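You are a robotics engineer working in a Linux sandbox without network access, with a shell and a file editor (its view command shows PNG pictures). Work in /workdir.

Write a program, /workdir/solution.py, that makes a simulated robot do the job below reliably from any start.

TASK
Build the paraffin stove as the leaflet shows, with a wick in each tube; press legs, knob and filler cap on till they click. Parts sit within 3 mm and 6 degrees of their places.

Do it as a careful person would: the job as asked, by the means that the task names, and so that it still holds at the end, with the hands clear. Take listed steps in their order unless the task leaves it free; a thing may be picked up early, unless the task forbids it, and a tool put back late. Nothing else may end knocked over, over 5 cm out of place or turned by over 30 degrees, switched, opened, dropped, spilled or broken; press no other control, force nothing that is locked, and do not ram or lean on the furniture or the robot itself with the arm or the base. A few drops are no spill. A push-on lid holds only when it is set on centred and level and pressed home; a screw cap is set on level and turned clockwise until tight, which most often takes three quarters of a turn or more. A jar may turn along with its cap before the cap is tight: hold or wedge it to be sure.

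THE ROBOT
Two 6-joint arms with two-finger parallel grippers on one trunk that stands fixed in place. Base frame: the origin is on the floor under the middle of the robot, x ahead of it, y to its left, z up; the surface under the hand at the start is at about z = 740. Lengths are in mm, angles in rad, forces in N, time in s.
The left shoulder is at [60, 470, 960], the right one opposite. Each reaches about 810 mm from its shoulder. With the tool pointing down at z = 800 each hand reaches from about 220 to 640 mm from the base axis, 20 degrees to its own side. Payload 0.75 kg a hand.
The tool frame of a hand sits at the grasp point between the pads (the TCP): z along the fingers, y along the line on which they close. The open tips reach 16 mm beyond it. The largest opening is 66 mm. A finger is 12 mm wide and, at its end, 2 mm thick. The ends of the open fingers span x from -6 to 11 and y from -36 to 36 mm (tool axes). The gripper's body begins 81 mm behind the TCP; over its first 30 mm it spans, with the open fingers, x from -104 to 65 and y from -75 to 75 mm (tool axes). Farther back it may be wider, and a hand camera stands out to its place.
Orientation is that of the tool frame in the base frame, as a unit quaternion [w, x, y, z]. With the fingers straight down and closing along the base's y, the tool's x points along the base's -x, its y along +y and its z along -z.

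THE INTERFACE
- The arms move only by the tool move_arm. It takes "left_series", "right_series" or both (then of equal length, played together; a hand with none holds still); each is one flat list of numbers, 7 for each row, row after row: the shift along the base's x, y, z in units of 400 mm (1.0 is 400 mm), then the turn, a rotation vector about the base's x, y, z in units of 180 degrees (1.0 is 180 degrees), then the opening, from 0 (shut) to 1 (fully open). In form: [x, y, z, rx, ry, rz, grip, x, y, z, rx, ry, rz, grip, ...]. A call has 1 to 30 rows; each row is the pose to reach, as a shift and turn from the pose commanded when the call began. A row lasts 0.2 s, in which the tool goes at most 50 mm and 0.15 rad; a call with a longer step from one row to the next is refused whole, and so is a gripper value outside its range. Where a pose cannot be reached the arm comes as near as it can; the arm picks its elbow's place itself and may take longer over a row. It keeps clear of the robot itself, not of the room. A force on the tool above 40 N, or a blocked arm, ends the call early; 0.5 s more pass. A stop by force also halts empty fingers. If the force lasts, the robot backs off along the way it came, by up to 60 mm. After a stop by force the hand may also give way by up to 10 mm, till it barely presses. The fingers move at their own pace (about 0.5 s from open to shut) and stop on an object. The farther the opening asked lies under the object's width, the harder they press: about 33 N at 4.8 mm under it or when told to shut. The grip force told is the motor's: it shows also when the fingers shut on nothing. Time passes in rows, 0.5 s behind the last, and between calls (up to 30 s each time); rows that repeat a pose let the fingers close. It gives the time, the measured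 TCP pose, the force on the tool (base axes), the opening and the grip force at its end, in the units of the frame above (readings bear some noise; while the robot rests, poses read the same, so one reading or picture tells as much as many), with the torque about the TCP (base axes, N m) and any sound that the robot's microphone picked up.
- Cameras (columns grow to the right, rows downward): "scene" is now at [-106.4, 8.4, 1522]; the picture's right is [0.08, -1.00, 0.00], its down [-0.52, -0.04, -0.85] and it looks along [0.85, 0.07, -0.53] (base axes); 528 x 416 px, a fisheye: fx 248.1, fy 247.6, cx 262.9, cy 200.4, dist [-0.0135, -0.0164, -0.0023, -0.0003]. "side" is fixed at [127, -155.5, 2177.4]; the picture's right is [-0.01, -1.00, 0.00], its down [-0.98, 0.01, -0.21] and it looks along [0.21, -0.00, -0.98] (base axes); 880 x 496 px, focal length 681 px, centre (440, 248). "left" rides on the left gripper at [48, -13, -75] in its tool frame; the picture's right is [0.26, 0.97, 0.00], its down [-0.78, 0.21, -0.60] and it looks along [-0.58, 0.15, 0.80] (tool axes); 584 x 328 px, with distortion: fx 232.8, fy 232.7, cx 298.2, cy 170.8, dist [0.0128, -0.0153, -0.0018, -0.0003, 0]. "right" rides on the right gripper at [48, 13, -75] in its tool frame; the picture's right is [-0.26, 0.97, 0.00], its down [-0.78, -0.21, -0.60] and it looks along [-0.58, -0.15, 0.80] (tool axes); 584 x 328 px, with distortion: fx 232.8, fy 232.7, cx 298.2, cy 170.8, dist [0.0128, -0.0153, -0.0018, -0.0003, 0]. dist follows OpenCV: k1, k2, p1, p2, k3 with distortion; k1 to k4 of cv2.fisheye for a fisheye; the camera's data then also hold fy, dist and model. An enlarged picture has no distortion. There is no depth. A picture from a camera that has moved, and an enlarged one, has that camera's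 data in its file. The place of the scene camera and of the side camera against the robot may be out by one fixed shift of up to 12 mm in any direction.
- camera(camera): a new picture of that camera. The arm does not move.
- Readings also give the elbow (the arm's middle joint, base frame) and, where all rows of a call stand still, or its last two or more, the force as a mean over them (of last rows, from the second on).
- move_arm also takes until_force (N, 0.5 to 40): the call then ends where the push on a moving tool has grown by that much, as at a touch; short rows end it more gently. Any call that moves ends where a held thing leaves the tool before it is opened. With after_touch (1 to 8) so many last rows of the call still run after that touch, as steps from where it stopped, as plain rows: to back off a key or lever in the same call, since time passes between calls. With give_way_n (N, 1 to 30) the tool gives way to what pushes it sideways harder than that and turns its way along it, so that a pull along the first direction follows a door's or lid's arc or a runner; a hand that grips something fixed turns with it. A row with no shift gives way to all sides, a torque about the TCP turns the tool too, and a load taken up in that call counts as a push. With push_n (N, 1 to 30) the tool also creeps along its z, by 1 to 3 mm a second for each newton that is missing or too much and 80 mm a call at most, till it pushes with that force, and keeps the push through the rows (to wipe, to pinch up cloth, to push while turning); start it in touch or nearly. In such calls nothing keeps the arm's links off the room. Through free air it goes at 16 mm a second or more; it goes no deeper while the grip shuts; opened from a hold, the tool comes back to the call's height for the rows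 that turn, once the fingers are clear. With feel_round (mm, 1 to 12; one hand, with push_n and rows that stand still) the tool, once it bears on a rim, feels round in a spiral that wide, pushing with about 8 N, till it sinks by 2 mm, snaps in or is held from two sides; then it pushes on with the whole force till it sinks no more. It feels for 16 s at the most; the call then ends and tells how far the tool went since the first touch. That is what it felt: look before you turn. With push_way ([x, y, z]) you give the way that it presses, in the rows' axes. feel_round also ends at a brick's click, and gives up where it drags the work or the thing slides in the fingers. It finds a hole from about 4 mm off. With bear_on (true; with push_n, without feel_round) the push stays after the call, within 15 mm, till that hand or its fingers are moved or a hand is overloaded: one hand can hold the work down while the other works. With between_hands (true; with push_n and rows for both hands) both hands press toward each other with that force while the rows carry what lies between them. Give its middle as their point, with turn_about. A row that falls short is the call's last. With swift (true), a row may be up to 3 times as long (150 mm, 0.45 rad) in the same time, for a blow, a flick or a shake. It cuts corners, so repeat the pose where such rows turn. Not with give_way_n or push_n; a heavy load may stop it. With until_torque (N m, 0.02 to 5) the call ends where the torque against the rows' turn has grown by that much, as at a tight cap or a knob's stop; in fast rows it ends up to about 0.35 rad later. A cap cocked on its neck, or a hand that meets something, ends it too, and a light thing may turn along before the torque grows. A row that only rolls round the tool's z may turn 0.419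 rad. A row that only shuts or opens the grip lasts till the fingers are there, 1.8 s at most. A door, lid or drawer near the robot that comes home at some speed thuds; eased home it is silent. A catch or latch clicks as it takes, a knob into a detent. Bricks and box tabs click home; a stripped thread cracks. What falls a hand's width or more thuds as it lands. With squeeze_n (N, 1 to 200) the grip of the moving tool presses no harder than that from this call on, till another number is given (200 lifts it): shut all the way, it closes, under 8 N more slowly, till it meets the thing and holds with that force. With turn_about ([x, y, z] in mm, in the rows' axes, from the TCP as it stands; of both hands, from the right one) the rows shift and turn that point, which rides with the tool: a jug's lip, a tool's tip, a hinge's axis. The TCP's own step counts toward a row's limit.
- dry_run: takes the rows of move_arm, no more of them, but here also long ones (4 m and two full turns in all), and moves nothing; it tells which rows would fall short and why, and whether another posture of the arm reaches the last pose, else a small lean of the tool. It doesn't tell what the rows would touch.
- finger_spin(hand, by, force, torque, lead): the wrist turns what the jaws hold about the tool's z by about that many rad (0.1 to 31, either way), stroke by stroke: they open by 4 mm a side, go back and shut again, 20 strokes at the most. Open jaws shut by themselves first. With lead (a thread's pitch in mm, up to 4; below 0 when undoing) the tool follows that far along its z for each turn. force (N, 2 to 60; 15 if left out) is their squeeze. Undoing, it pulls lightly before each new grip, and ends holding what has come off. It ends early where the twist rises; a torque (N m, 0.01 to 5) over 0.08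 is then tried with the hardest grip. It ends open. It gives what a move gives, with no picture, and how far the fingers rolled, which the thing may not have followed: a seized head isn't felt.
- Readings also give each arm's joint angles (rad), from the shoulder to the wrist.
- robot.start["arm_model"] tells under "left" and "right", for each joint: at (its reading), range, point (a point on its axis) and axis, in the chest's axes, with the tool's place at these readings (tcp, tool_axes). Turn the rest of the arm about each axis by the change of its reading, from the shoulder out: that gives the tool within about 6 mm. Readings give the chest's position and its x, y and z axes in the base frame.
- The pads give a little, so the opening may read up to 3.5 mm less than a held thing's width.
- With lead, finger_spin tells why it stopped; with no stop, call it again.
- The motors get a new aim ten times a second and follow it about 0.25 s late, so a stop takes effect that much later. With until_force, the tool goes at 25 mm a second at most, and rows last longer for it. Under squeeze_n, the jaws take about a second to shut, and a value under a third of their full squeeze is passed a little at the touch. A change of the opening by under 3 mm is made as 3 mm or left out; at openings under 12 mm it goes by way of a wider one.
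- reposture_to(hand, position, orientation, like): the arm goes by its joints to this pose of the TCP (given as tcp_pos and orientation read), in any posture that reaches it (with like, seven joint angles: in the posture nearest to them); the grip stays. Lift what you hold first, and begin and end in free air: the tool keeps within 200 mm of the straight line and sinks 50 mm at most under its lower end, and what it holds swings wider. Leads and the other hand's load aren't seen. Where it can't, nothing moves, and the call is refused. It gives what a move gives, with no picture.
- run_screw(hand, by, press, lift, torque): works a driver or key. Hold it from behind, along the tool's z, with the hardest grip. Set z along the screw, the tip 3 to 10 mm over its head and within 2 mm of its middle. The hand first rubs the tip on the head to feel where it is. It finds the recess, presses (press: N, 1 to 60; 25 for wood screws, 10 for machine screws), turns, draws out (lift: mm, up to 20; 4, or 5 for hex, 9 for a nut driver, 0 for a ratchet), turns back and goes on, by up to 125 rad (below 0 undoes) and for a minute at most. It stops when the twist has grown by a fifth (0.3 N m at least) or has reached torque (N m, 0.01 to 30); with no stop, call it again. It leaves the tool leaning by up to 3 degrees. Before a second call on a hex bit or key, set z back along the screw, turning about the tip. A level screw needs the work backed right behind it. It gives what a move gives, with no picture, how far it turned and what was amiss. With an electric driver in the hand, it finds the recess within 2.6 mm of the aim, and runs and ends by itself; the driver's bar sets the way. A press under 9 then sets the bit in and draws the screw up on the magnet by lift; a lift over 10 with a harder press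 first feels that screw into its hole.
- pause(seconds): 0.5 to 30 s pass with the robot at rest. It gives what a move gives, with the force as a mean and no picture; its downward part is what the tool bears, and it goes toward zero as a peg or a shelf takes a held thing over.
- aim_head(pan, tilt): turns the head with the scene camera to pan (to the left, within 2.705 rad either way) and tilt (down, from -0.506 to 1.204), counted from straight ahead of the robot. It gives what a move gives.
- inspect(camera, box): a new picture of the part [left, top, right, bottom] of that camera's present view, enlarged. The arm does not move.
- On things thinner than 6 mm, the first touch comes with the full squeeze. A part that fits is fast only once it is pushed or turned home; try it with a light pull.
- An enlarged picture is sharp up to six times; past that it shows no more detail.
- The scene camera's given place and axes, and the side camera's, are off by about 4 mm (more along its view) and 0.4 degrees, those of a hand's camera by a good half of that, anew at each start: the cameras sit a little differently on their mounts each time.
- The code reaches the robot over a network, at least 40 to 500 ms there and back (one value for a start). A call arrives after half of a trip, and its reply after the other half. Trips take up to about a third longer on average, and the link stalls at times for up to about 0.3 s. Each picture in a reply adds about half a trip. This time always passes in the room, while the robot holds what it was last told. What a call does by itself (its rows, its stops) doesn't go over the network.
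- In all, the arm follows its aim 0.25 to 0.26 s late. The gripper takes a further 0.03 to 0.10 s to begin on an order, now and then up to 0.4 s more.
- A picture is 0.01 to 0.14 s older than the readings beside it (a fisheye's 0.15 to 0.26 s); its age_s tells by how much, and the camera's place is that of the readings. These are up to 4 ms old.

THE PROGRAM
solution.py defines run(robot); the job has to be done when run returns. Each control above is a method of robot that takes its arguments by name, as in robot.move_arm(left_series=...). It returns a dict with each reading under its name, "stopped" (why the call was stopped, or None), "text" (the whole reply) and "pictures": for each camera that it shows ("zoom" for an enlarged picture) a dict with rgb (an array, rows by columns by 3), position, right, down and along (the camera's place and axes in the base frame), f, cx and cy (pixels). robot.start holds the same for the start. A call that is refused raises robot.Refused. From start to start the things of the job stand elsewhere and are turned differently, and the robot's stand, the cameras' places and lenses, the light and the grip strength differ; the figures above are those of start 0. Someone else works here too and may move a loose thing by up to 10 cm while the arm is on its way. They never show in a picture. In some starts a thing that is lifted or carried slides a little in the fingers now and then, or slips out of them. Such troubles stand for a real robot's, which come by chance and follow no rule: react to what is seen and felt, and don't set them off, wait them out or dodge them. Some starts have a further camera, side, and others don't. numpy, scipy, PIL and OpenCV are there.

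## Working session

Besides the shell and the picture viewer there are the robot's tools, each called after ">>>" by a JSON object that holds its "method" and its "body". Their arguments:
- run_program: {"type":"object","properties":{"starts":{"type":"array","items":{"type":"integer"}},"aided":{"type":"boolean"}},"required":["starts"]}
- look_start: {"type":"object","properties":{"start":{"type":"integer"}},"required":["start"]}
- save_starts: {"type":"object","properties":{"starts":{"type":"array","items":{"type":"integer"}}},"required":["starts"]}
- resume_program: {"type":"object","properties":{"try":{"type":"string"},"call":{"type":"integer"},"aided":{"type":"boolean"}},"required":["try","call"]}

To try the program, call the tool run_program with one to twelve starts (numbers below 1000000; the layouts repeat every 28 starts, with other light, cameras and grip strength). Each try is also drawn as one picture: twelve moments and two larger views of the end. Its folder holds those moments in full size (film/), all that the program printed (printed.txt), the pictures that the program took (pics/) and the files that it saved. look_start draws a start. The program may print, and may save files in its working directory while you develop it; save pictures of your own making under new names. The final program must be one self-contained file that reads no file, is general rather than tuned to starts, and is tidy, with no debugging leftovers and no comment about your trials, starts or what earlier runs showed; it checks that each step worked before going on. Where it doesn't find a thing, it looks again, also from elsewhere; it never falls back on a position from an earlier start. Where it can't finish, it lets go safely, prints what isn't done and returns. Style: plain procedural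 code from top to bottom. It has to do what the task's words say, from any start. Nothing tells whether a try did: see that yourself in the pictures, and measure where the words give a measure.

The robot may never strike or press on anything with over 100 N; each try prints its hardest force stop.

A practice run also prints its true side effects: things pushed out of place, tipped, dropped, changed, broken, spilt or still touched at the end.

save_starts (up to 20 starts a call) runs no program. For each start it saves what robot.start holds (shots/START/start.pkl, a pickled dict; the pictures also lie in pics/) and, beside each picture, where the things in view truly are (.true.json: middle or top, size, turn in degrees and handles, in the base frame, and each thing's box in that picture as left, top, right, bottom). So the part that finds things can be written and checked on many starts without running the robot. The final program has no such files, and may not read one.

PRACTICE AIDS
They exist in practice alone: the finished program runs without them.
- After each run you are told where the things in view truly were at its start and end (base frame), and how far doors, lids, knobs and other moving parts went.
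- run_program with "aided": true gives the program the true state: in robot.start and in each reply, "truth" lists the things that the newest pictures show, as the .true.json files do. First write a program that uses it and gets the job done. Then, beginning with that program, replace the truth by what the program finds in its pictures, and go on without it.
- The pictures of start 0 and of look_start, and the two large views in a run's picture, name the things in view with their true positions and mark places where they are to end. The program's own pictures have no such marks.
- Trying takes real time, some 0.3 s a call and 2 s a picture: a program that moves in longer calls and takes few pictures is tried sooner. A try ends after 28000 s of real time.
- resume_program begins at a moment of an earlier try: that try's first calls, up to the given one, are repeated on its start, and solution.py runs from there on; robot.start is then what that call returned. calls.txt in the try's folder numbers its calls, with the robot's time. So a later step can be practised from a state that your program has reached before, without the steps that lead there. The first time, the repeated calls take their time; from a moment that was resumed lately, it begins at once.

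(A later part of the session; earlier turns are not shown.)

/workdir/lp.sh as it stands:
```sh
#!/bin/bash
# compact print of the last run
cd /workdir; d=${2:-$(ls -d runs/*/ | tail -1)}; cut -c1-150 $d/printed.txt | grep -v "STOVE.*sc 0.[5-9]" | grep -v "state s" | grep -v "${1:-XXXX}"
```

```bash
cd /workdir && cat src/h_work.py
```

```text
# ---------------------------------------------------------------- picking up

def refit(thing, pics):
    """Corrects the place of a thing that stands or lies about; tells whether the pictures show it."""
    shape, others = thing.shape, screens(thing)
    if shape is STAND:
        doubt = slack(4, 3) if thing.last is not None or thing.arm else slack([4, 4, 1.5], [0.7, 0.7, 2])
    elif shape in SLENDER and thing.pose[2, 2] > 0.9:
        doubt = slack([3.5, 3.5, 1], 0.01) + slack(0.01, [1.5, 1.5, 0.01], thing.pose[:3, 3])
    else:
        doubt = slack([4, 4, 2], 0.01) + slack(0.01, np.array([1, 1, 0]) * (14 if shape in (KNOB, CAP) else 5) + 0.01,
                                               axes=thing.pose[:3, :3])
    seen = fit(shape, thing.pose, doubt, pics, others)
    if thing.tumbled and shape in (KNOB, CAP, LEG):
        flipped = fit(shape, thing.pose @ shift(0, 0, shape.height) @ spin(0, np.pi), doubt, pics, others)
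        seen = flipped if flipped.score > seen.score + 0.03 else seen
    if seen.score < 0.42 or seen.count < 20:
        return False
    thing.pose = seen.pose
    if thing.arm:
        thing.hold = inv(tool_pose(thing.arm)) @ seen.pose
    return True


def examine(thing):
    """Looks closely at a thing, and from another side if it is not made out."""
    target, others = carry(thing.pose, thing.shape.middle), screens(thing)
    marks = carry(thing.pose, thing.shape.beads)
    reach = 125 + 1.5 * max(thing.shape.radius, thing.shape.height / 2)
    views = []
    for _ in range(2):
        options = []
        for arm in WORLD.arms:
            for q in lookouts(arm, target, (reach, reach + 110), (0, 50 * DEG), count=600)[:40]:
                eye = (tool_pose(arm, q) @ arm.mount)[:3, 3]
                merit = (-3 * blocked(marks, eye, others).mean() - norm(eye - target) / 300 - 0.08 * norm(q - arm.q)
                         + sum(2 * min(norm(unit(eye - target) - view), 0.6) for view in views))
                options.append((merit, arm, q, unit(eye - target)))
        if not options:
            break
        _, arm, q, view = max(options, key=lambda o: o[0])
        open_wide(arm)
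        travel(arm, q)
        steady(arm)
        views.append(view)
        thing.examined = refit(thing, [zoom(arm, marks, 14)])
        if thing.examined:
            return
    lose(thing, 'is no longer where it was')


def make_room(arm, postures):
    """Takes the other arm away if it stands near any of these postures."""
    if apart(arm, *arm_balls(arm, postures)).min() < 45:
        park(other(arm))


def pick_up(plan):
    """Closes in on the part, looking twice, and lifts it off the board or out of the other hand."""
    thing, arm, craft, giver = plan.thing, plan.arm, plan.thing.shape.craft, plan.thing.arm
    planned = pose_of(thing)
    grasp = inv(planned) @ tool_pose(arm, plan.pick[2])
    if not giver:
        make_room(arm, plan.pick)
    travel(arm, plan.pick[0])
    set_grip(arm, craft.opening)
    pics, arm.retreat = [], tool_pose(arm)
    for back in (25, 0):
        thing.pose = pose_of(thing)
        marks = carry(thing.pose, thing.shape.beads)
        pics.append(zoom(arm, marks[norm(marks - carry(thing.pose, grasp[:3, 3])) < 150], 12))
        pics[-1].doubt = 0.25
        if not refit(thing, pics):
            if giver:
                raise Trouble(f'the {thing.name} cannot be made out in the other hand')
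            lose(thing, 'is no longer where it was')
        change = gap(thing.pose, planned, grasp[:3, 3])
        tight = clearance(arm, solve(arm, thing.pose @ grasp), room(thing), alone=True) < -2.5
        if norm(change[:3]) > 10 or norm(change[3:]) > 12 * DEG or tight:
            raise Trouble(f'the {thing.name} lies otherwise than it seemed')
        miss = go(arm, thing.pose @ grasp @ shift(0, 0, -back), 3. if back else 1.5, free=back > 0)
    if miss > 4 or not max(plan.width - 5, 1) < set_grip(arm, 0) < plan.width + 3:
        set_grip(arm, craft.opening)
        raise Trouble(f'the fingers missed the {thing.name}')
    off_centre = carry(inv(tool_pose(arm)) @ thing.pose @ grasp, PAD) - PAD
    thing.hold, thing.arm = shift(off_centre * [1, 0, 1]) @ inv(grasp), arm
    arm.load, arm.bearing, WORLD.worker = thing, True, arm
    arm.retreat = shift(craft.lift * UP) @ tool_pose(arm)
    if giver:
        release(giver)
    withdraw(arm)


def hand_over(thing, seat):
    """Passes the held part to the other hand."""
    posture = plan_meeting(thing, seat)
    park(other(thing.arm))
    travel(thing.arm, posture)
    steady(thing.arm)
    plan = plan_transfer(thing, seat)
    if plan is None:
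        raise Trouble(f'the {thing.name} cannot be handed over')
    pick_up(plan)


# ---------------------------------------------------------------- watching a part go in

def register(pic):
    """Corrects a picture's place by the stove in it, so that what it shows is measured against the stove."""
    shape, pose, others = stove(), WORLD.tank.pose, screens(*WORLD.built)
    pic.doubt = 0.
    for doubt in slack(1.2 if pic.arm else 2.5, 0.35), slack(5, 1.2):
        seen = fit(shape, pose, doubt, [pic], others)
        if seen.score > 0.4 and seen.count > 30:
            pic.fix, pic.doubt = pose @ inv(seen.pose), 0.15
            return True
    return False


def stove_view():
    corners = carry(WORLD.tank.pose, [[x, y, z] for x in (-100, 100) for y in (-100, 100) for z in (30, 200)])
    return zoom(None, corners, 10)


def align_scene():
    """Sets the scene camera's place right by the tank, so that it shows from now on whether the stove has moved."""
    pic = stove_view()
    if register(pic):
        WORLD.scene_fix = pic.fix @ WORLD.scene_fix


def follow_stove():
    """Checks by the scene camera that the stove still stands where it did."""
    pic, pose = stove_view(), WORLD.tank.pose
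    pic.doubt = 0.1
    for doubt in slack([1.5, 1.5, 0.01], [0.01, 0.01, 0.6]), slack([7, 7, 0.01], [0.01, 0.01, 3]):
        seen = fit(stove(), pose, doubt, [pic], screens(*WORLD.built))
        if seen.count < 120:
            return
        if seen.score > 0.42:
            return move_stove(seen.pose)
    WORLD.doubtful = True
    raise Trouble('the stove is no longer where it was')


def seat_marks(thing, seat):
    """The foot of the part, and the mouth that it has to enter."""
    foot = thing.shape.beads[thing.shape.beads[:, 2] < 1] * [1.05, 1.05, 1]
    return np.vstack([carry(pose_of(thing), foot + 2 * UP), carry(seat, foot + (thing.shape.craft.entry + 1) * UP)])


def shown_share(marks, camera, others, balls):
    eye, ahead = camera[:3, 3], unit(carry(inv(camera), marks))
    return 1 - (blocked(marks, eye, others) | shaded(marks, eye, *balls) | (np.abs(ahead[:, 1]) > 0.55)).mean()


def stance_now():
    return [(a, a.q, a.width) for a in WORLD.arms]


def watch_from(arm, thing, marks, postures, eyes):
    """Sets the free arm's camera where it sees the marks well, across the views so far, and out of the way."""
    others, target, carrier = screens(thing), marks.mean(0), other(arm)
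    reach = 150 + 0.9 * thing.shape.radius
    options = lookouts(arm, target, (reach, reach + 150), (35 * DEG, 85 * DEG), count=2500, spare=40)
    options = np.vstack([arm.q, options[:150]])
    balls = arm_balls(arm, options)
    options = options[np.min([apart(arm, *balls, q) for q in postures], 0) > 45]
    hand, merits = arm_balls(carrier, carrier.q), []
    flat = np.array([1, 1, 0.15 if thing.shape in SLENDER else 0.7])
    for q in options:
        camera = tool_pose(arm, q) @ arm.mount
        view = unit(target - camera[:3, 3])
        across = min([norm(np.cross(unit((target - e) * flat), unit(view * flat))) for e in eyes] + [0.75])
        merits.append(4 * shown_share(marks, camera, others, hand) + 3 * across - abs(view[2] + 0.45)
                      - abs(norm(target - camera[:3, 3]) - reach) / 250 - max(stretch(q) - 555, 0) / 40
                      - 9 * (view @ camera[:3, :3] @ [0, -0.25, 0.97] < 0.965)
                      - 0.1 * norm(q - arm.q) + 0.35 * np.array_equal(q, arm.q))
    for best in [options[i] for i in np.argsort(merits)[::-1][:4] if merits[i] > 0.5]:
        if np.array_equal(best, arm.q):
            return True
        if route(arm, best):
            travel(arm, best)
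            set_grip(arm, 66) if arm.grip < 1 else steady(arm)
            return True
    return False


def stove_picture(arm, thing, marks):
    """A picture of the part and its surroundings on the stove, if the stove is recognised in it."""
    pic = zoom(arm, marks, max(42 - thing.shape.radius, 18))
    return [pic] if register(pic) else []


def foot_doubt(seen, shape):
    lever = seen.pose[:3, 3] - carry(seen.pose, shape.middle)
    foot = np.c_[np.eye(3), np.cross(lever, np.eye(3))]
    return np.sqrt(np.linalg.eigvalsh((foot @ seen.cover @ foot.T)[:2, :2]).max())


def measure(thing, seat, postures):
    """Finds how the held part hangs in the fingers and against the stove, by views from several sides."""
    arm, shape, tool, pose = thing.arm, thing.shape, tool_pose(thing.arm), pose_of(thing)
    marks, others, balls = seat_marks(thing, seat), screens(thing), robot_balls(stance_now())
    body = carry(pose, shape.beads[shape.beads[:, 2] < 95])
    pics, found = [], None
    if shown_share(marks, camera_pose(WORLD.scene), others, balls) > 0.4:
        pics += stove_picture(None, thing, np.vstack([marks, body]))
    if shown_share(body, tool @ arm.mount, others, balls) > 0.3 and (not pics or shape.radius > 20):
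        pics += stove_picture(arm, thing, np.vstack([marks, body]))
    for _ in range(3):
        if watch_from(other(arm), thing, marks, postures, [camera_pose(p)[:3, 3] for p in pics]):
            for pic in stove_picture(other(arm), thing, np.vstack([marks, body])):
                creep = tool_pose(arm) @ inv(tool)
                pic.fix = inv(creep) @ pic.fix
                pics.append(pic)
        for wide in (1, 3) if pics else ():
            doubt = slack(1, 0.3) + slack(wide * np.array([1.5, 0.5, 1.5]), wide * np.array([2, 3.5, 2]),
                                          carry(tool, PAD), tool[:3, :3])
            seen = fit(shape, pose, doubt, pics, others)
            if seen.score > (0.42 if found is None or wide == 1 else found.score + 0.04) and seen.count > 25:
                found = seen
            if seen.score > 0.6:
                break
        if found and foot_doubt(found, shape) < 0.7:
            break
    if found is None and not pics:
        WORLD.doubtful = True
        raise Trouble('the stove is no longer where it was')
    if found is None:
        raise Trouble(f'the {thing.name} cannot be made out in the fingers')
    thing.hold = inv(tool) @ found.pose


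def aligned(thing, seat):
    """The tool's pose that has the held part in its seat, with the least turn from where it is now."""
    return nearest_seat(thing, seat) @ inv(thing.hold)


def nearest_seat(thing, seat):
    pose = pose_of(thing)
    if thing.shape is STAND:
        return min(seat @ thing.shape.craft.turns, key=lambda T: norm(gap(T, pose)[3:]))
    goal = swing(pose[:3, 2], seat[:3, 2], np.zeros(3)) @ pose
    goal[:3, 3] = seat[:3, 3]
    return goal


def height_over(thing, seat):
    return (pose_of(thing) - seat)[2, 3]


def align(thing, seat, hover, postures):
    """Holds the part straight over its seat, as the cameras confirm."""
    arm, craft = thing.arm, thing.shape.craft
    for _ in range(4):
        go(arm, shift(hover * UP) @ aligned(thing, seat), 3., thing.hold[:3, 3])
        measure(thing, seat, postures)
        low = solve(arm, shift(craft.short * UP) @ aligned(thing, seat))
        if clearance(arm, low, room(thing), alone=True) < -1 or not reachable(low, -0.08):
            raise Trouble(f'the {thing.name} has shifted in the fingers')
        miss = gap(shift(hover * UP) @ aligned(thing, seat), tool_pose(arm), thing.hold[:3, 3])
        if norm(miss[:2]) < 6 and norm(miss[3:]) < 6 * DEG:
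            return
    raise Trouble(f'the {thing.name} does not come over its seat')


def enter(thing, seat):
    """Lets the part's foot into the mouth of its seat; if it sits on the rim, it is rubbed about a little."""
    arm, craft = thing.arm, thing.shape.craft
    foot = thing.hold[:3, 3]
    go(arm, shift((craft.entry + 5) * UP) @ aligned(thing, seat), 1.2, foot)
    deep = shift((craft.entry - 8) * UP) @ aligned(thing, seat)
    for aside in [np.zeros(3)] + [polar(r, a + r) for r in (1.5, 3) for a in np.arange(4) * np.pi / 2]:
        glide(arm, shift(aside) @ deep, 3, free=False)
        if height_over(thing, seat) < craft.entry - 3.5:
            return True
    return False


def press(thing, seat):
    """Pushes the part straight down, ever harder, till it clicks."""
    arm, foot = thing.arm, thing.hold[:3, 3]
    for force in (11, 16, 20, 24, 27, 30):
        if thing.fast:
            break
        q = solve(arm, shift(max(height_over(thing, seat) - 3, 0) * UP) @ aligned(thing, seat))
        way = -np.sign(jacobian(arm, q, foot)[2]) * [0, 1, 1, 0, 1, 0]
        if play(arm, [aim_for(arm, q, 0.6 * way) + strain_for(arm, q, foot, -force * UP)] * 4)['stopped']:
            break
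    steady(arm)
    return thing.fast


def release(arm):
    """Opens the fingers and draws the hand back."""
    thing, arm.load = arm.load, None
    if thing.arm is arm:
        thing.pose, thing.arm = pose_of(thing), None
    set_grip(arm, thing.shape.craft.opening - 3)
    arm.retreat = tool_pose(arm) @ shift(0, 0, -55)
    withdraw(arm)


def put_in(thing, seat, postures):
    """Carries the held part to its seat and fits it there."""
    arm, craft = thing.arm, thing.shape.craft
    make_room(arm, postures)
    travel(arm, postures[0])
    for hover in craft.hovers + craft.hovers[-1:]:
        align(thing, seat, hover, postures)
        if hover > craft.hovers[-1]:
            continue
        arm.retreat = shift(hover * UP) @ aligned(thing, seat)
        if enter(thing, seat) or thing.fast:
            arm.bearing = False
            glide(arm, shift((craft.short - 2) * UP) @ aligned(thing, seat), 6, free=False)
            if not craft.press or press(thing, seat):
                return release(arm)
    raise Trouble(f'the {thing.name} does not go home')


def set_down(thing, seat):
    """Sets the held part down on the board, where it can best be taken on to the seat."""
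    arm, plan = thing.arm, plan_stopover(thing, seat)
    if plan is None:
        raise Trouble(f'there is no place for the {thing.name}')
    make_room(arm, plan.postures)
    travel(arm, plan.postures[0])
    go(arm, shift(8 * UP) @ aligned(thing, plan.place), 2.)
    arm.bearing = False
    glide(arm, shift(-2 * UP) @ aligned(thing, plan.place), 3, free=False)
    release(arm)
    thing.pose = nearest_seat(thing, plan.place)


def in_place(thing, seat):
    miss = gap(nearest_seat(thing, seat), thing.pose, thing.shape.middle)
    return norm(miss[:3] * [1, 1, 0.8]) < 2.6 and norm(miss[3:]) < 4 * DEG


def seated(thing, seat):
    """Looks at the part that was let go, from elsewhere too if in doubt; tells whether it sits in its place."""
    shape, others, balls = thing.shape, screens(thing), robot_balls(stance_now())
    guess, watcher = nearest_seat(thing, seat), other(WORLD.worker)
    marks = carry(guess, shape.beads)
    marks = marks[~blocked(marks, marks.mean(0) + 500 * UP, others)]
    pics, found = [], False
    for arm in watcher, WORLD.worker, None:
        camera = tool_pose(arm) @ arm.mount if arm else camera_pose(WORLD.scene)
        if len(pics) < 2 and shown_share(marks, camera, others, balls) > 0.3:
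            pics += stove_picture(arm, thing, marks)
    for look in range(3):
        if look and watch_from(watcher, thing, marks, [WORLD.worker.q], [camera_pose(p)[:3, 3] for p in pics]):
            pics += stove_picture(watcher, thing, marks)
        for doubt in (slack([1, 1, 3], [1.5, 1.5, 0.5]), slack([3, 3, 8], [5, 5, 1])) if pics else ():
            seen = fit(shape, guess, doubt, pics, others)
            if seen.score > 0.42:
                thing.pose, found = seen.pose, True
                break
        if found and (look or in_place(thing, seat)):
            return in_place(thing, seat)
    lose(thing, 'is not seen in its place')
```

```bash
cd /workdir && cat src/i_main.py src/dbg.py dev/common.py dev/full.py dev/e9.py
```

```text
# ---------------------------------------------------------------- the job

STEPS = ([('filler cap', shift(*NECK, 62.5)), ('knob', shift(*PIN, 88))]
         + [('wick', shift(*TUBES[i], 62)) for i in (7, 0, 6, 1, 5, 2, 4, 3)]
         + [(name, shift(0, 0, 126)) for name in ('inner sleeve', 'outer sleeve', 'wind shield')]
         + [('flame spreader', shift(0, 0, 203))] + [('leg', shift(*p, 62)) for p in SOCKETS]
         + [('pot stand', shift(0, 0, 228))])


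ATTEMPTS = 10


def prepare():
    """Calibrates both arms and the scene camera on the tank; starts over if the tank is moved meanwhile."""
    for _ in range(3):
        WORLD.tank_guess, WORLD.errors, WORLD.views = WORLD.tank.pose, np.zeros(40), []
        try:
            for arm in WORLD.arms:
                calibrate(arm)
                park(arm)
            return align_scene()
        except Trouble as trouble:
            print('trying again:', trouble)
            for arm in WORLD.arms:
                park(arm)
            find_stove()
    raise Trouble('the arms could not be calibrated')


def loose(name):
    return [t for t in WORLD.things if t.name == name and t not in WORLD.built]


def seat_for(name, nominal):
    """The seat in the base frame; the flame spreader's follows the inner sleeve half way."""
    seat = WORLD.tank.pose @ nominal
    for part in WORLD.built:
        if name == 'flame spreader' and part.shape is INNER:
            seat[:2, 3] = (seat[:2, 3] + carry(part.pose, INNER.height * UP)[:2]) / 2
    return seat


def fetch(choices, seat):
    """Takes the handiest of these parts into a hand; tells whether that grip is meant for the seat."""
    plans = []
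    for thing in choices:
        plan = plan_transfer(thing, seat)
        if not thing.examined and (thing.tumbled or plan is None and len(choices) == 1):
            examine(thing)
            plan = plan_transfer(thing, seat)
        plans += [plan] if plan else []
        if plan and plan.merit > -6:
            break
    best = direct = max(plans, key=lambda p: p.merit, default=None)
    if direct is None or direct.merit < -12:
        thing = direct.thing if direct else choices[0]
        detour = plan_offer(thing) if thing.shape is STAND else plan_stopover(thing, seat)
        if detour and (direct is None or detour.merit > direct.merit + 5 + 4 * thing.detours):
            best = detour
    if best is None:
        raise Trouble(f'the {choices[0].name} cannot be gripped where it is')
    WORLD.current = best.thing
    pick_up(best)
    return best is direct


def back_off():
    """Takes the hands out of tight spots; a part that has clicked stays where it is."""
    for arm in WORLD.arms:
        try:
            if arm.load and arm.load.fast:
                release(arm)
            withdraw(arm)
        except Trouble as trouble:
            print('while backing off:', trouble)


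def attempt(name, nominal):
    """One go at a part, from wherever it is; tells whether the part then sits in its place."""
    find_missing()
    thing, direct = WORLD.current, True
    if thing and not thing.arm and not thing.shape.craft.press and in_place(thing, seat_for(name, nominal)):
        return seated(thing, seat_for(name, nominal))
    if thing is None or thing.arm is None:
        direct = fetch([thing] if thing else loose(name), seat_for(name, nominal))
    follow_stove()
    seat, thing = seat_for(name, nominal), WORLD.current
    plan = plan_place(thing, seat) if direct and thing.failures % 4 < 3 else None
    if plan:
        put_in(thing, seat, plan.postures)
        return thing.fast or seated(thing, seat)
    thing.detours += 1
    if thing.shape is STAND:
        hand_over(thing, seat)
    else:
        set_down(thing, seat)
    return False


def install(name, nominal):
    """Fits one part, and starts over if a step fails."""
    WORLD.current = None
    for _ in range(ATTEMPTS):
        try:
            done = attempt(name, nominal)
        except Trouble as trouble:
            print('trying again:', trouble)
            back_off()
            done = WORLD.current is not None and WORLD.current.fast
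        thing = WORLD.current
        if done:
            if thing.fast or thing.shape is WICK:
                thing.pose = seat_for(name, nominal)
            return WORLD.built.append(thing)
        if thing:
            thing.failures += 1
    raise Trouble(f'the {name} could not be fitted')


def clear_away():
    """Sets down what a hand still holds and takes both hands away."""
    back_off()
    for arm in WORLD.arms:
        try:
            if arm.load:
                set_down(arm.load, None)
            park(arm)
        except (Trouble, WORLD.robot.Refused) as trouble:
            print('while clearing away:', trouble)


def run(robot):
    steps = list(STEPS)
    try:
        begin(robot)
        prepare()
        while steps:
            install(*steps[0])
            steps.pop(0)
        print('the stove is built')
    except (Trouble, robot.Refused) as trouble:
        print(f'stopped: {trouble}; not fitted:', ', '.join(name for name, _ in steps))
    clear_away()
import pickle as _pickle, types as _types, time as _time, sys as _sys, traceback as _tb, os as _os
np.set_printoptions(precision=2, suppress=True, linewidth=200)
class _P(_pickle.Pickler):
    def reducer_override(self, o):
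        return (_types.SimpleNamespace, (), dict(vars(o))) if type(o) is Record else NotImplemented
class _U(_pickle.Unpickler):
    def find_class(self, m, n): return Record if n == 'SimpleNamespace' else super().find_class(m, n)
class _pk:
    dump = staticmethod(lambda o, f: (_P(f).dump(o), f.close()))
    load = staticmethod(lambda f: _U(f).load())
DBG = Record(n=0, log=[], calls=0, t0=_time.time(), fits=[], truth={}, spent={}, now=0, glides=[], fit_time=0)
def say(*a):
    print(f'[{DBG.calls}]', *[round(float(v), 2) if isinstance(v, (float, np.floating)) else v for v in a])
def overlay(pic, items, s=1):
    im = (255 * (pic.rgb[:, :, ::-1] / 255.) ** 0.7).astype(np.uint8)
    im = cv2.resize(im, None, fx=s, fy=s, interpolation=cv2.INTER_CUBIC)
    for uv, col in items:
        for u in uv:
            if np.abs(u).max() < 5000: cv2.circle(im, tuple(np.round(((u + .5) * s - .5) * 16).astype(int)), 9, col, -1, cv2.LINE_AA, 4)
    return im[::-1, ::-1].copy() if pic.arm else im
def shape_name(shape): return ([k for k, v in globals().items() if v is shape] + ['STOVE'])[0]
class Spy:
    def __init__(self, robot): self.r = robot; self.start = robot.start; self.Refused = robot.Refused
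    def __getattr__(self, name):
        def f(**kw):
            t0 = _time.time(); r = getattr(self.r, name)(**kw); DBG.calls += 1; DBG.spent[name] = DBG.spent.get(name, 0) + _time.time() - t0; DBG.now = r.get('time_s', DBG.now)
            for t in r.get('truth') or []: DBG.truth[(t['name'], round(t['centre'][0] / 20), round(t['centre'][1] / 20))] = t
            DBG.log.append((name, kw, {k: v for k, v in r.items() if k not in ('pictures', 'truth')})); DBG.last = r
            if r.get('stopped'): say('STOPPED', name, r['stopped'][:110])
            for l in r.get('text', '').split('\n'):
                if any(w in l for w in ('sound', 'click', 'thud', 'heard')): say('SOUND', l[:150])
            return r
        return f
def slim(o):
    d = {k: v for k, v in vars(o).items() if k not in ('fields', 'arm', 'stance', 'rgb')}
    d['arm'] = o.arm.side if o.arm else None; d['stance'] = [(q, w) for _, q, w in o.stance]; d['camera'] = camera_pose(o)
    return d
_develop = develop
def develop(p, arm):
    pic = _develop(p, arm); pic.id = DBG.calls
    return pic
def keep(pic, name):
    _pk.dump(dict(slim(pic), rgb=pic.rgb), open(name + '.pic', 'wb'))
def save_state(name):
    robot = WORLD.robot; WORLD.robot = None
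    for p in [WORLD.scene] + [a.whole for a in WORLD.arms]: p.fields = {}
    shapes = [t.shape for t in WORLD.things]
    for t in WORLD.things: t.shape = shape_name(t.shape) if any(v is t.shape for v in globals().values()) else t.shape
    _pk.dump(WORLD, open(f'{name}.state', 'wb')); WORLD.robot = robot
    for t, s in zip(WORLD.things, shapes): t.shape = s
    say('state', name)
def load_state(path, robot=None):
    vars(WORLD).update(vars(_pk.load(open(path, 'rb')))); WORLD.robot = robot
    for t in WORLD.things:
        if isinstance(t.shape, str): t.shape = globals()[t.shape]
def load_pic(path):
    d = _pk.load(open(path, 'rb')); d['arm'] = {a.side: a for a in WORLD.arms}.get(d['arm']); d['fields'] = {}
    d['stance'] = [(a, q, w) for a, (q, w) in zip(WORLD.arms, d['stance'])]
    return Record(**d)
_fit = fit
def fit(shape, guess, slacks, pics, others):
    t0 = _time.time(); r = _fit(shape, guess, slacks, pics, others); DBG.fit_time += _time.time() - t0
    if DBG.__dict__.get('quiet'): return r
    nm = shape_name(shape); DBG.n += 1
    d = gap(r.pose, guess, shape.middle)
    say(f'  fit{DBG.n}', nm, [p.id for p in pics], f'sc {r.score:.2f} n {r.count}', d[:3], d[3:] / DEG)
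    if WORLD.robot:
        for p in pics:
            if not _os.path.exists(f'p{p.id}.pic'): keep(p, f'p{p.id}')
        DBG.fits.append(dict(n=DBG.n, shape=nm, guess=guess, slacks=slacks, pics=[p.id for p in pics], others=others, pose=r.pose, score=r.score,
                             uv=[s.uv + s.A @ r.x if r.count else s.uv for s in r.seen]))
    return r
def guarded(job, robot):
    try: job(Spy(robot))
    except Exception: print(_tb.format_exc()[-600:])
    _pk.dump((DBG.log, DBG.fits, DBG.truth), open('log.pkl', 'wb'))
    _pk.dump(DBG.glides, open('glides.pkl', 'wb'))
    say('real time', _time.time() - DBG.t0, {k: round(v) for k, v in DBG.spent.items()}, 'fits', DBG.fit_time)
def named(n): return [t for t in WORLD.things if t.name == n]
def resume(path, robot):
    load_state(path, robot); take(robot.start)
    if not WORLD.built: WORLD.built = [WORLD.tank]
    for t in WORLD.things:
        if not isinstance(vars(t).get('failures'), int): t.failures = 0
        vars(t).setdefault('examined', False); vars(t).setdefault('detours', 0); vars(t).setdefault('not_at', []); t.last = None if np.ndim(vars(t).get('last')) != 1 else t.last; vars(t).setdefault('fast', False); vars(t).setdefault('tumbled', t.shape is KNOB)
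    for p in [WORLD.scene] + [a.whole for a in WORLD.arms]: vars(p).setdefault('fix', np.eye(4))
    for a in WORLD.arms: vars(a).setdefault('bearing', False); vars(a).setdefault('retreat', None)
def traced(name, show):
    f = globals()[name]
    def g(*a, **k):
        r = f(*a, **k); say(name, *show(r, *a, **k)); return r
    globals()[name] = g
def _rel(t, seat):
    R = inv(seat) @ pose_of(t); return R[:3, 3], R[:2, 2] / DEG
def _F(arm): return DBG.last.get(arm.side + '_wrist_force')
traced('measure', lambda r, t, seat, p: _rel(t, seat))
traced('enter', lambda r, t, seat: (r, *_rel(t, seat), _F(t.arm)))
traced('press', lambda r, t, seat: (r, *_rel(t, seat)))
traced('seated', lambda r, t, seat: (r, t.name, *_rel(t, seat)))
traced('set_down', lambda r, t, place: (t.name, t.pose[:3, 3], t.pose[:3, 2]))
traced('search', lambda r, t, *a: (t.name, *((carry(t.pose, t.shape.middle).round(), t.pose[:3, 2]) if r else ('not found',))))
traced('pick_up', lambda r, p: (p.thing.name, p.arm.side, f'{p.merit:.1f} t{np.arccos(-p.grip[2,2])/DEG:.0f}{"u" if p.grip[2,0]>0 else "d"} h{carry(p.grip, PAD)[2]:.0f}', 'width', p.arm.width, _F(p.arm)))
_install = install
def install(name, nominal):
    _install(name, nominal); say('=== DONE', name, len(WORLD.built) - 1, 'time', DBG.now, 'real', _time.time() - DBG.t0); save_state(f's{len(WORLD.built) - 1}_{DBG.calls}')
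_run = run
_glide = glide
def glide(arm, goal, pace=18., free=True):
    q0, drag, n0 = arm.q, arm.drag.copy(), DBG.calls; r = _glide(arm, goal, pace, free)
    DBG.glides.append(dict(call=DBG.calls, side=arm.side, q0=q0, goal=solve(arm, goal), q=arm.q, drag=drag, free=free, pace=pace, miss=gap(tool_pose(arm), goal, PAD), load=arm.load.name if arm.load else None,
                           by=_sys._getframe(1).f_code.co_name + '<' + _sys._getframe(2).f_code.co_name, way=gap(goal, tool_pose(arm, q0), PAD)))
    return r
_prepare = prepare
def prepare():
    save_state(f'b_{DBG.calls}'); _prepare(); save_state(f's0_{DBG.calls}')
def run(robot): guarded(_run, robot)
ATTEMPTS = 3
def job(robot):
    resume('/workdir/runs/023_start11/s15_31.state', robot)
    for step in STEPS[len(WORLD.built) - 1:]: install(*step)
    clear_away()
def run(robot): guarded(job, robot)
```

```bash
cd /workdir && ./lp.sh fit runs/025_start0 | cut -c1-140 | head -150; ls runs/025_start0 | grep -v "\.pic$" | head -50
```

```text
[14] search wick rack [352. 108. 770.] [-0.  0.  1.]
[14] search leg rack [330. -37. 774.] [-0.  0.  1.]
[14] search pot stand [520.  82. 777.] [-0.  0.  1.]
[14] search wind shield [ 593. -469.  802.] [-0.  0.  1.]
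[14] search outer sleeve [ 411. -496.  801.] [-0.  0.  1.]
[14] search inner sleeve [ 426. -348.  799.] [ 0.01 -0.    1.  ]
[14] search flame spreader [ 336. -374.  771.] [-0. -0.  1.]
[14] search filler cap [276. -74. 758.] [-0.47  0.11  0.88]
[14] search knob [ 270. -204.  764.] [ 0.42  0.91 -0.04]
[14] state b_14
[112] pick_up filler cap right -5.6 t10u h14 width 27.5 [1.1, 3.1, -2.3]
[128] measure [ 0.37  0.37 21.38] [0.42 0.24]
[130] enter True [-0.4  -0.11  3.32] [-0.02 -0.05] [-10.3, -4.0, -3.1]
[133] SOUND heard: snap
[134] press True [ 0.23 -0.1  -0.94] [-0.12  0.12]
[136] === DONE filler cap 1 time 203.5 real 220.14
[148] STOPPED move_arm stopped in row 4 (right hand): the force on the tool passed its limit at 40 N (the readings are from after the
[150] STOPPED move_arm stopped in row 4 (right hand): the force on the tool passed its limit at 40 N (the readings are from after the
trying again: the fingers missed the knob
[159] STOPPED move_arm stopped in row 4 (right hand): the force on the tool passed its limit at 40 N (the readings are from after the
[164] pick_up knob right -14.4 t90d h14 width 17.3 [-2.0, -4.9, -4.1]
[173] measure [ 2.14  0.68 22.68] [0.04 1.16]
[176] enter True [0.51 1.77 5.05] [0.01 0.15] [-0.1, 0.8, -1.1]
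[179] SOUND heard: snap
[180] press True [ 0.2   0.78 -0.47] [ 0.01 -0.36]
[182] === DONE knob 2 time 272.9 real 320.12
[196] pick_up wick right -0.2 t50d h73 width 6.4 [-0.9, -11.8, -2.6]
[205] measure [-2.22  3.63 76.66] [-0.81 -1.07]
[208] enter True [-0.87  0.17 56.23] [ 0.19 -0.02] [-2.2, -3.9, -2.6]
[213] seated True wick [ 0.45 -0.35  0.  ] [-0.01 -0.15]
[213] === DONE wick 3 time 318.4 real 375.97
[222] pick_up wick right -0.7 t50d h73 width 6.4 [-0.4, -1.3, -2.3]
[229] measure [ 0.03 -0.2  71.94] [ 0.52 -0.07]
[230] enter True [-1.17  0.01 55.53] [0.31 0.02] [-2.0, -1.7, -2.7]
[235] seated True wick [-0.37  0.02  0.04] [-0.14 -0.25]
[235] === DONE wick 4 time 349.6 real 425.15
[247] pick_up wick right -4.9 t50d h73 width 6.4 [5.9, 5.8, -0.6]
[257] measure [-0.23  1.3  75.13] [ 0.43 -0.25]
[260] enter True [-0.94 -0.7  55.82] [0.33 0.28] [-1.0, -0.6, -2.0]
[265] seated True wick [-0.71 -0.22 -0.77] [ 0.08 -1.06]
[265] === DONE wick 5 time 393.0 real 479.58
[277] pick_up wick right -1.5 t50d h73 width 6.4 [1.1, -2.9, -0.5]
[286] measure [ 0.61  0.89 74.66] [ 0.23 -0.03]
[290] enter True [-0.87  0.17 56.59] [0.17 0.  ] [-3.7, -5.7, -4.4]
[295] seated True wick [ 0.2   0.23 -0.  ] [ 0.39 -0.14]
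[295] === DONE wick 6 time 437.6 real 537.08
[307] pick_up wick right -5.1 t60d h73 width 6.4 [5.0, 4.9, -0.9]
[316] measure [ 0.15  5.3  76.75] [ 0.49 -2.72]
[319] enter True [ 0.07  0.18 56.97] [ 0.21 -0.03] [2.2, 0.4, -1.0]
[324] seated True wick [-0.16 -0.06 -0.83] [ 0.12 -0.7 ]
[324] === DONE wick 7 time 479.0 real 591.06
[335] pick_up wick right -3.4 t60d h73 width 6.4 [3.2, 6.4, -1.5]
[346] measure [ 3.14  1.38 74.33] [-0.53 -0.27]
[348] enter True [ 0.33  0.34 58.02] [-0.04 -0.02] [1.3, -0.4, -1.1]
[353] seated True wick [-0.1   0.3  -0.04] [0.09 0.07]
[353] === DONE wick 8 time 526.1 real 654.46
[363] pick_up wick right -1.1 t50d h73 width 6.4 [1.6, 9.4, -0.9]
[369] measure [ 2.59 -0.02 75.32] [-0.63 -0.06]
[371] enter True [-0.11 -0.58 56.43] [0.14 0.2 ] [-0.6, -2.8, -2.9]
[376] seated True wick [-0.43  0.44 -0.03] [-0.08 -0.4 ]
[376] === DONE wick 9 time 558.9 real 711.5
[385] pick_up wick right -2.7 t60d h73 width 6.4 [1.8, 7.3, -0.1]
[395] measure [ 4.66 -1.28 75.72] [-2.2  0.6]
[399] enter True [ 1.42 -0.91 58.03] [-0.02  0.3 ] [2.5, -1.1, -1.4]
[404] seated True wick [-0.24 -0.28  0.07] [-0.27  0.28]
[404] === DONE wick 10 time 598.3 real 798.66
[413] pick_up inner sleeve right 1.1 t50d h66 width 57.0 [0.3, 0.7, -0.8]
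[420] measure [ 2.43 -1.61 28.33] [-1.03  0.58]
[422] enter True [ 1.32 -0.56 -0.02] [-0.29  0.19] [1.6, 1.5, -1.6]
[427] seated True inner sleeve [-0.06  0.19  0.56] [0.2  0.59]
[427] === DONE inner sleeve 11 time 626.7 real 849.5
[437] pick_up outer sleeve right -0.9 t15d h79 width 1.9 [-0.6, 0.1, -2.5]
[446] measure [  1.91   0.98 103.36] [-0.26 -0.9 ]
[450] measure [ 1.41 -0.7  21.31] [-0.22  0.66]
[452] enter True [1.15 0.54 0.76] [-0.33  0.06] [4.6, 3.3, 3.9]
[457] seated True outer sleeve [-0.33  0.7   0.51] [0.29 0.52]
[457] === DONE outer sleeve 12 time 664.3 real 926.82
[466] pick_up wind shield right -1.0 t0d h81 width 1.9 [7.5, -0.5, -1.1]
[472] measure [ -0.22  -1.47 106.85] [0.35 0.28]
[476] measure [-0.5   1.99 20.37] [-0.32  0.61]
[478] enter True [ 0.78 -0.36  0.51] [-0.16  0.06] [7.0, 4.3, 4.3]
[483] seated True wind shield [0.05 0.44 0.58] [-0.12 -0.04]
[483] === DONE wind shield 13 time 697.2 real 996.43
[492] pick_up flame spreader right 0.7 t30u h21 width 12.5 [-2.0, -0.4, -2.3]
[500] measure [-1.01  0.68 10.93] [ 0.09 -0.79]
[505] enter True [0.3  1.32 0.79] [ 0.26 -0.49] [13.4, 4.3, 6.7]
[510] seated True flame spreader [0.14 0.71 1.03] [-0.09 -0.01]
[510] === DONE flame spreader 14 time 732.3 real 1063.62
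[519] pick_up leg right 0.2 t60d h176 width 4.5 [0.6, 2.6, 0.1]
[539] measure [-4.06  0.   35.29] [0.83 0.31]
[541] enter True [-0.68 -0.48 13.36] [ 0.12 -0.  ] [0.6, 0.9, -1.6]
[543] SOUND heard: snap
[544] press True [-0.41  2.91  0.3 ] [-0.14 -0.22]
[546] === DONE leg 15 time 788.6 real 1171.2
[556] STOPPED move_arm stopped in row 5 (right hand): the held thing left the tool; the commanded pose is now the measured one
trying again: the leg has slipped out of the fingers
[566] search leg [336. -36. 837.] [ 0.28 -0.02 -0.96]
trying again: the leg cannot be gripped where it is
trying again: the leg cannot be gripped where it is
trying again: the leg cannot be gripped where it is
trying again: the leg cannot be gripped where it is
trying again: the leg cannot be gripped where it is
trying again: the leg cannot be gripped where it is
trying again: the leg cannot be gripped where it is
trying again: the leg cannot be gripped where it is
trying again: the leg cannot be gripped where it is
b_14.state
calls.txt
film
film.png
glides.pkl
log.pkl
pics
printed.txt
s0_102.state
s10_404.state
s11_427.state
s12_457.state
s13_483.state
s14_510.state
s15_546.state
s1_136.state
s2_182.state
s3_213.state
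s4_235.state
s5_265.state
s6_295.state
s7_324.state
s8_353.state
s9_376.state
solution.py
```

```bash
cd /workdir && cat fv.py t11.py dry.py; nproc; free -g
```

```text
# fv.py rundir ncols scale fitnumbers... : overlays of logged fits
import sys,pickle; from lib import *; import lib
d=sys.argv[1]; nc=int(sys.argv[2]); sc=float(sys.argv[3])
log,fits,truth=lib._pk.load(open(d+'/log.pkl','rb')); ims=[]
for n in map(int,sys.argv[4:]):
    f=[f for f in fits if f['n']==n][0]
    for pid,uv in zip(f['pics'],f['uv']):
        p=Record(**lib._pk.load(open(f'{d}/p{pid}.pic','rb')))
        im=overlay(p,[(uv,(0,255,0) if f['shape']!='TANK' else (0,0,255))],sc)
        cv2.putText(im,f"{n} {f['shape']} p{pid} {p.arm} {f['score']:.2f}",(5,15),0,0.5,(0,255,255),1); ims.append(im)
H=min(i.shape[0] for i in ims); W=max(i.shape[1] for i in ims)
ims=[i[(i.shape[0]-H)//2:][:H] for i in ims]
ims=[cv2.copyMakeBorder(i,0,H-i.shape[0],0,W-i.shape[1],0) for i in ims]
while len(ims)%nc: ims.append(ims[0]*0)
cv2.imwrite('pics/a.png',np.vstack([np.hstack(ims[i:i+nc]) for i in range(0,len(ims),nc)]))
import sys; from lib import *; import lib
log,fits,truth=lib._pk.load(open(sys.argv[1]+'/log.pkl','rb'))
side=sys.argv[2]; a=int(sys.argv[3]); b=int(sys.argv[4])
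for i,(n,kw,r) in enumerate(log):
    if a<=i+1<=b:
        s=kw.get(side+'_series'); 
        print(i+1,n,r.get('time_s'),'rows',len(s)//7 if s else '', 'grip',round(s[-1],2) if s else '', r.get(side+'_tcp_pos'),r.get(side+'_grip_width'),r.get(side+'_grip_force'),r.get(side+'_wrist_force'),r.get('stopped'))
if len(sys.argv)>5: print(log[int(sys.argv[5])-1][2]['text'])
import lib,sys,time,json,glob,os
from lib import *
DBG.quiet=True
N=Record(hops=0,plays=0,note=[])
def reposture(arm,aim): arm.q=arm.aim=np.array(aim); N.hops+=1; return {'stopped':None}
def play(arm,aims,**k):
    arm.q=arm.aim=np.array(aims[-1]); N.plays+=1; arm.width=arm.grip*66 if arm.grip else N.width
    return {'stopped':None}
lib.reposture,lib.play=reposture,play
lib.aim_for=lambda arm,q,way=None:q
lib.learn_drag=lambda *a:None
lib.refit=lambda t,p:True
lib.follow_stove=lambda:None
def pic(arm,*a): return Record(arm=arm,q=arm.q if arm else None,fix=np.eye(4),given=WORLD.scene.given)
lib.zoom=pic
lib.stove_picture=lambda arm,*a:[pic(arm)]
def fit(shape,guess,d,pics,o): return Record(pose=guess,score=.8,count=99,cover=np.eye(6)*(1e-6 if len(pics)>1 else 1))
lib.fit=fit
def press(t,s): t.fast=True; return True
lib.press=press
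def release(a,f=lib.release):
    t=a.load; f(a)
    if t.arm: N.note.append('HANDED'); return
    if t.shape is WICK and t.pose[2,3]>800: t.pose=shift(0,0,-8)@t.pose
    else: t.pose=shift(0,0,2)@t.pose
lib.release=release
def pick_up(p,f=lib.pick_up):
    N.width=p.width-1.5 if p.width>3 else 3; N.note.append(f'{p.arm.side[0]}{p.merit:.0f}'); f(p)
lib.pick_up=pick_up
def watch_from(*a,f=lib.watch_from):
    r=f(*a)
    if not r: N.note.append('BLIND')
    return r
lib.watch_from=watch_from
def set_down(*a,f=lib.set_down): N.note.append('STOPOVER'); f(*a)
lib.set_down=set_down
lib.print=lambda *a:N.note.append('['+' '.join(map(str,a))+']')
lib.ATTEMPTS=4
def named(n): return [t for t in WORLD.things if t.name == n]
def layout(s):
    d={}
    for f in glob.glob(f'shots/{s}/pics/*.true.json'):
        for t in json.load(open(f))['things']: d[t['name']]=np.array(t['centre'][:2])
    return d
import pickle; BLOBS=pickle.load(open("dev/blobs.pkl","rb"))
def setup(s,seed=0):
    known=os.path.exists(f'dev/survey{s}.state'); rng=np.random.default_rng(s+100*seed)
    load_state('runs/013_start11/found.state'); arms,scene,fix=WORLD.arms,WORLD.scene,WORLD.scene_fix
    load_state(f'dev/survey{s if known else 11}.state'); WORLD.arms,WORLD.scene,WORLD.scene_fix=arms,scene,fix
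    scene.fix=np.eye(4)
    for a in arms: a.q=a.aim=a.rest; a.bearing=False; a.retreat=None; a.load=None; a.grip=1.; a.width=66.
    for t in WORLD.things: vars(t).update(failures=0,detours=0,examined=True,fast=False,tumbled=t.shape is KNOB)
    WORLD.built=[WORLD.tank]; WORLD.doubtful=False; WORLD.current=WORLD.worker=None
    d=layout(s); C=shift(d['stove tank'][0]+3,d['stove tank'][1],752)@inv(WORLD.tank.pose)
    for t in WORLD.things:
        if t.pose is not None: t.pose=C@t.pose
        if not known and t.name in d and t.shape in (INNER,OUTER,SHIELD,SPREADER): t.pose=shift(*d[t.name],752)
    for t in named('filler cap')+named('knob'):
        if not known or t.pose is None or seed:
            t.pose=None; v,xy,_=BLOBS[s][t.shape is KNOB]; real=-240<=xy[0]<-110 and v>.145
            for k in range(9999):
                ways=stances(t.shape); p=xy+[6,0]+rng.normal(0,3+k/10,2) if real else (rng.uniform(-215,-110),rng.uniform(-300,170))
                P=WORLD.board.pose@shift(*p,0 if p[0]>-205 else -12)@(spin(2,rng.uniform(0,7))@ways[2] if t.shape is KNOB else ways[0])
                if distance(carry(P,t.shape.beads),room(t,WORLD.table)).min()>-.5 and distance(carry(P,t.shape.beads),room(t,WORLD.board,WORLD.table)).min()>15: t.pose=P; break
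if __name__=='__main__':
  for s in map(int,sys.argv[1:]):
    setup(s,int(os.environ.get('SEED',0))); P0=[carry(t.pose,t.shape.middle) for t in named("filler cap")+named("knob")]; t0=time.time(); N.hops=N.plays=0; out=[]
    for name,nom in STEPS[:int(os.environ.get('N',99))]:
        N.note=[]
        try: lib.install(name,nom)
        except Trouble as e: out.append(name[:5]+" FAILED "+" ".join(N.note)[:90]); break
        out.append(name[:2]+':'+' '.join(N.note))
    N.note=[]; lib.clear_away(); out+=N.note
    print(s,*[carry(inv(WORLD.tank.pose),p)[:2].astype(int) for p in P0],f'{time.time()-t0:.0f}s hops {N.hops} plays {N.plays}',' '.join(out),flush=True)
2
               total        used        free      shared  buff/cache   available
Mem:               3           0           3           0           0           3
Swap:              0           0           0
```

```bash
cd /workdir && grep -n -A14 "DONE filler" runs/025_start0/printed.txt | cut -c1-150; python3 t11.py runs/025_start0 right 143 165 | cut -c1-150; echo; grep -A22 "DONE leg 15" runs/025_start0/printed.txt | cut -c1-150; python3 t11.py runs/025_start0 right 547 557 | cut -c1-170
```

```text
103:[136] === DONE filler cap 1 time 203.5 real 220.14
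104-[136] state s1_136
105-[141]   fit87 KNOB [141] sc 0.81 n 111 [ 4.23 -3.08 -8.73] [ 2.46 -0.98  2.71]
106-[141]   fit88 KNOB [141] sc 0.64 n 124 [ 3.51 -4.01 -7.61] [-7.14  3.18 -0.7 ]
107-[145]   fit89 KNOB [145] sc 0.83 n 132 [-0.02  0.09 -0.23] [-0.2   0.08 -0.26]
108-[145]   fit90 KNOB [145] sc 0.66 n 105 [ 0.81 -1.09 -2.85] [ 8.06 -3.19  3.04]
109-[147]   fit91 KNOB [145, 147] sc 0.82 n 272 [-0.08 -0.09  0.04] [ 0.06 -0.03 -0.01]
110-[147]   fit92 KNOB [145, 147] sc 0.68 n 229 [-1.22 -2.91  0.08] [ 0.05 -0.02  0.02]
111-[148] STOPPED move_arm stopped in row 4 (right hand): the force on the tool passed its limit at 40 N (the readings are from after the
112-[150] STOPPED move_arm stopped in row 4 (right hand): the force on the tool passed its limit at 40 N (the readings are from after the
113-trying again: the fingers missed the knob
114-[156]   fit93 KNOB [156] sc 0.83 n 132 [0.13 0.12 0.07] [ 0. -0. -0.]
115-[156]   fit94 KNOB [156] sc 0.66 n 106 [ 0.91 -1.08 -2.47] [ 8.44 -3.37  3.32]
116-[158]   fit95 KNOB [156, 158] sc 0.82 n 275 [-0.09 -0.03 -0.16] [ 0.01 -0.   -0.01]
117-[158]   fit96 KNOB [156, 158] sc 0.69 n 234 [-1.22 -2.84 -0.15] [ 0.01 -0.    0.01]
143 reposture_to 216.6 rows  grip  [255.5, -200.0, 832.9] 65.9 0.1 [2.0, 2.4, 4.6] None
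144 move_arm 218.3 rows 5 grip 0.52 [254.9, -199.4, 832.8] 33.9 0.0 [-0.5, -1.5, -1.3] None
145 inspect None rows  grip  None None None None None
146 move_arm 220.3 rows 5 grip 0.52 [265.7, -204.6, 789.3] 33.9 0.0 [0.8, 0.9, -0.6] None
147 inspect None rows  grip  None None None None None
148 move_arm 222.2 rows 4 grip 0.52 [270.5, -199.1, 780.5] 33.9 0.0 [-0.1, 0.6, 7.9] stopped in row 4 (right hand): the force on the tool passed its l
149 reposture_to 223.0 rows  grip  [270.3, -199.0, 780.7] 33.9 0.0 [-1.7, -3.5, 2.9] None
150 move_arm 224.4 rows 4 grip 0.52 [270.5, -198.2, 780.4] 33.9 0.0 [-0.9, 0.7, 7.5] stopped in row 4 (right hand): the force on the tool passed its l
151 reposture_to 225.3 rows  grip  [270.4, -198.1, 780.5] 33.9 0.1 [-2.0, -3.8, 3.3] None
152 move_arm 226.9 rows 5 grip 0.52 [270.5, -197.7, 780.7] 33.9 0.1 [-3.1, -3.5, 2.2] None
153 move_arm 229.2 rows 8 grip 0.52 [254.8, -199.4, 832.2] 33.9 0.0 [-0.8, -1.0, -0.4] None
154 reposture_to 233.9 rows  grip  [254.5, -201.1, 832.9] 33.9 0.0 [-2.7, -7.8, -1.3] None
155 move_arm 235.6 rows 5 grip 0.52 [254.6, -200.8, 833.1] 33.9 0.0 [0.1, -1.8, 0.6] None
156 inspect None rows  grip  None None None None None
157 move_arm 237.6 rows 5 grip 0.52 [265.3, -204.7, 789.1] 33.9 0.0 [-1.0, -3.7, 0.5] None
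158 inspect None rows  grip  None None None None None
159 move_arm 239.4 rows 4 grip 0.52 [274.0, -203.5, 773.9] 33.9 0.1 [9.5, 7.5, -8.6] stopped in row 4 (right hand): the force on the tool passed its l
160 reposture_to 240.3 rows  grip  [273.6, -203.4, 774.4] 33.9 0.0 [-2.6, -4.2, -0.3] None
161 move_arm 241.8 rows 3 grip 0.52 [274.8, -206.2, 765.9] 33.9 0.0 [2.8, -1.3, -0.3] None
162 move_arm 243.1 rows 3 grip 0.52 [274.6, -206.8, 766.1] 33.9 0.0 [4.3, -1.9, 1.3] None
163 move_arm 244.7 rows 5 grip 0.0 [274.8, -206.5, 766.3] 17.3 33.2 [-0.7, -3.0, 0.0] None
164 move_arm 247.0 rows 8 grip 0.0 [273.3, -206.7, 814.9] 17.3 32.6 [-2.0, -4.9, -4.1] None
165 inspect None rows  grip  None None None None None

[546] === DONE leg 15 time 788.6 real 1171.2
[546] state s15_546
[551]   fit233 LEG [551] sc 0.56 n 88 [ 0.65 -0.83  0.3 ] [ 0.17 -0.14 -0.  ]
[553]   fit234 LEG [551, 553] sc 0.56 n 184 [-0.45 -0.08  0.77] [ 0.03 -0.19 -0.  ]
[556] STOPPED move_arm stopped in row 5 (right hand): the held thing left the tool; the commanded pose is now the measured one
trying again: the leg has slipped out of the fingers
[566]   fit235 BOARD [561, 562, 563, 564, 565, 566] sc 0.90 n 289 [-0.69  0.15 -0.01] [-0.    0.01 -0.14]
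[566]   fit236 LEG [563] sc 0.79 n 79 [4.73 0.04 0.2 ] [-0.37 -3.86  0.  ]
[566]   fit237 LEG [561] sc 0.83 n 50 [ 0.96  0.2  -1.05] [4.74 0.24 1.31]
[566]   fit238 LEG [561] sc 0.80 n 54 [ 0.95  0.13 -0.95] [ 2.78  0.18 -0.16]
[566]   fit239 LEG [561] sc 0.80 n 58 [ 1.06  0.1  -1.  ] [ 2.14  0.15 -0.52]
[566]   fit240 LEG [563] sc 0.85 n 90 [-2.33  0.18 -2.71] [ -1.24 -16.37  -0.03]
[566] search leg [336. -36. 837.] [ 0.28 -0.02 -0.96]
[570]   fit241 LEG [570] sc 0.24 n 115 [-4.61 -6.66 -1.01] [5.24 1.98 1.49]
[570]   fit242 LEG [570] sc 0.17 n 117 [-4.68 -5.22 -0.84] [6.41 1.96 1.84]
[574]   fit243 LEG [574] sc 0.71 n 79 [-12.1   -0.43  -1.87] [-1.82 17.06 -0.92]
[574]   fit244 LEG [574] sc 0.74 n 89 [-11.92   0.47   0.04] [ 1.35 16.24  0.03]
trying again: the leg cannot be gripped where it is
trying again: the leg cannot be gripped where it is
trying again: the leg cannot be gripped where it is
trying again: the leg cannot be gripped where it is
trying again: the leg cannot be gripped where it is
trying again: the leg cannot be gripped where it is
547 reposture_to 790.9 rows  grip  [470.1, -144.0, 1045.6] 19.8 0.0 [8.3, 11.6, 0.6] None
548 reposture_to 792.8 rows  grip  [369.1, -78.2, 1001.5] 19.8 0.0 [1.0, 1.8, 3.9] None
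549 reposture_to 794.7 rows  grip  [261.2, -44.1, 964.1] 19.8 0.1 [2.2, 3.4, 2.8] None
550 move_arm 796.4 rows 5 grip 0.35 [260.8, -44.3, 964.0] 22.7 0.1 [-0.1, 2.2, -0.9] None
551 inspect None rows  grip  None None None None None
552 move_arm 798.3 rows 5 grip 0.35 [299.6, -45.7, 939.6] 22.7 0.0 [0.2, -5.3, -2.8] None
553 inspect None rows  grip  None None None None None
554 move_arm 800.2 rows 4 grip 0.35 [321.2, -43.3, 930.3] 22.7 0.0 [-0.8, 0.3, -1.5] None
555 move_arm 801.9 rows 5 grip 0.0 [321.3, -43.1, 930.9] 4.5 32.7 [-0.2, -5.6, 0.1] None
556 move_arm 804.1 rows 10 grip 0.0 [321.8, -43.3, 975.7] 0.0 25.5 [-1.1, -4.8, -1.3] stopped in row 5 (right hand): the held thing left the tool; the commanded pose is n
557 reposture_to 806.0 rows  grip  [321.8, -43.2, 975.9] 0.0 25.7 [0.1, -3.4, -0.5] None
```

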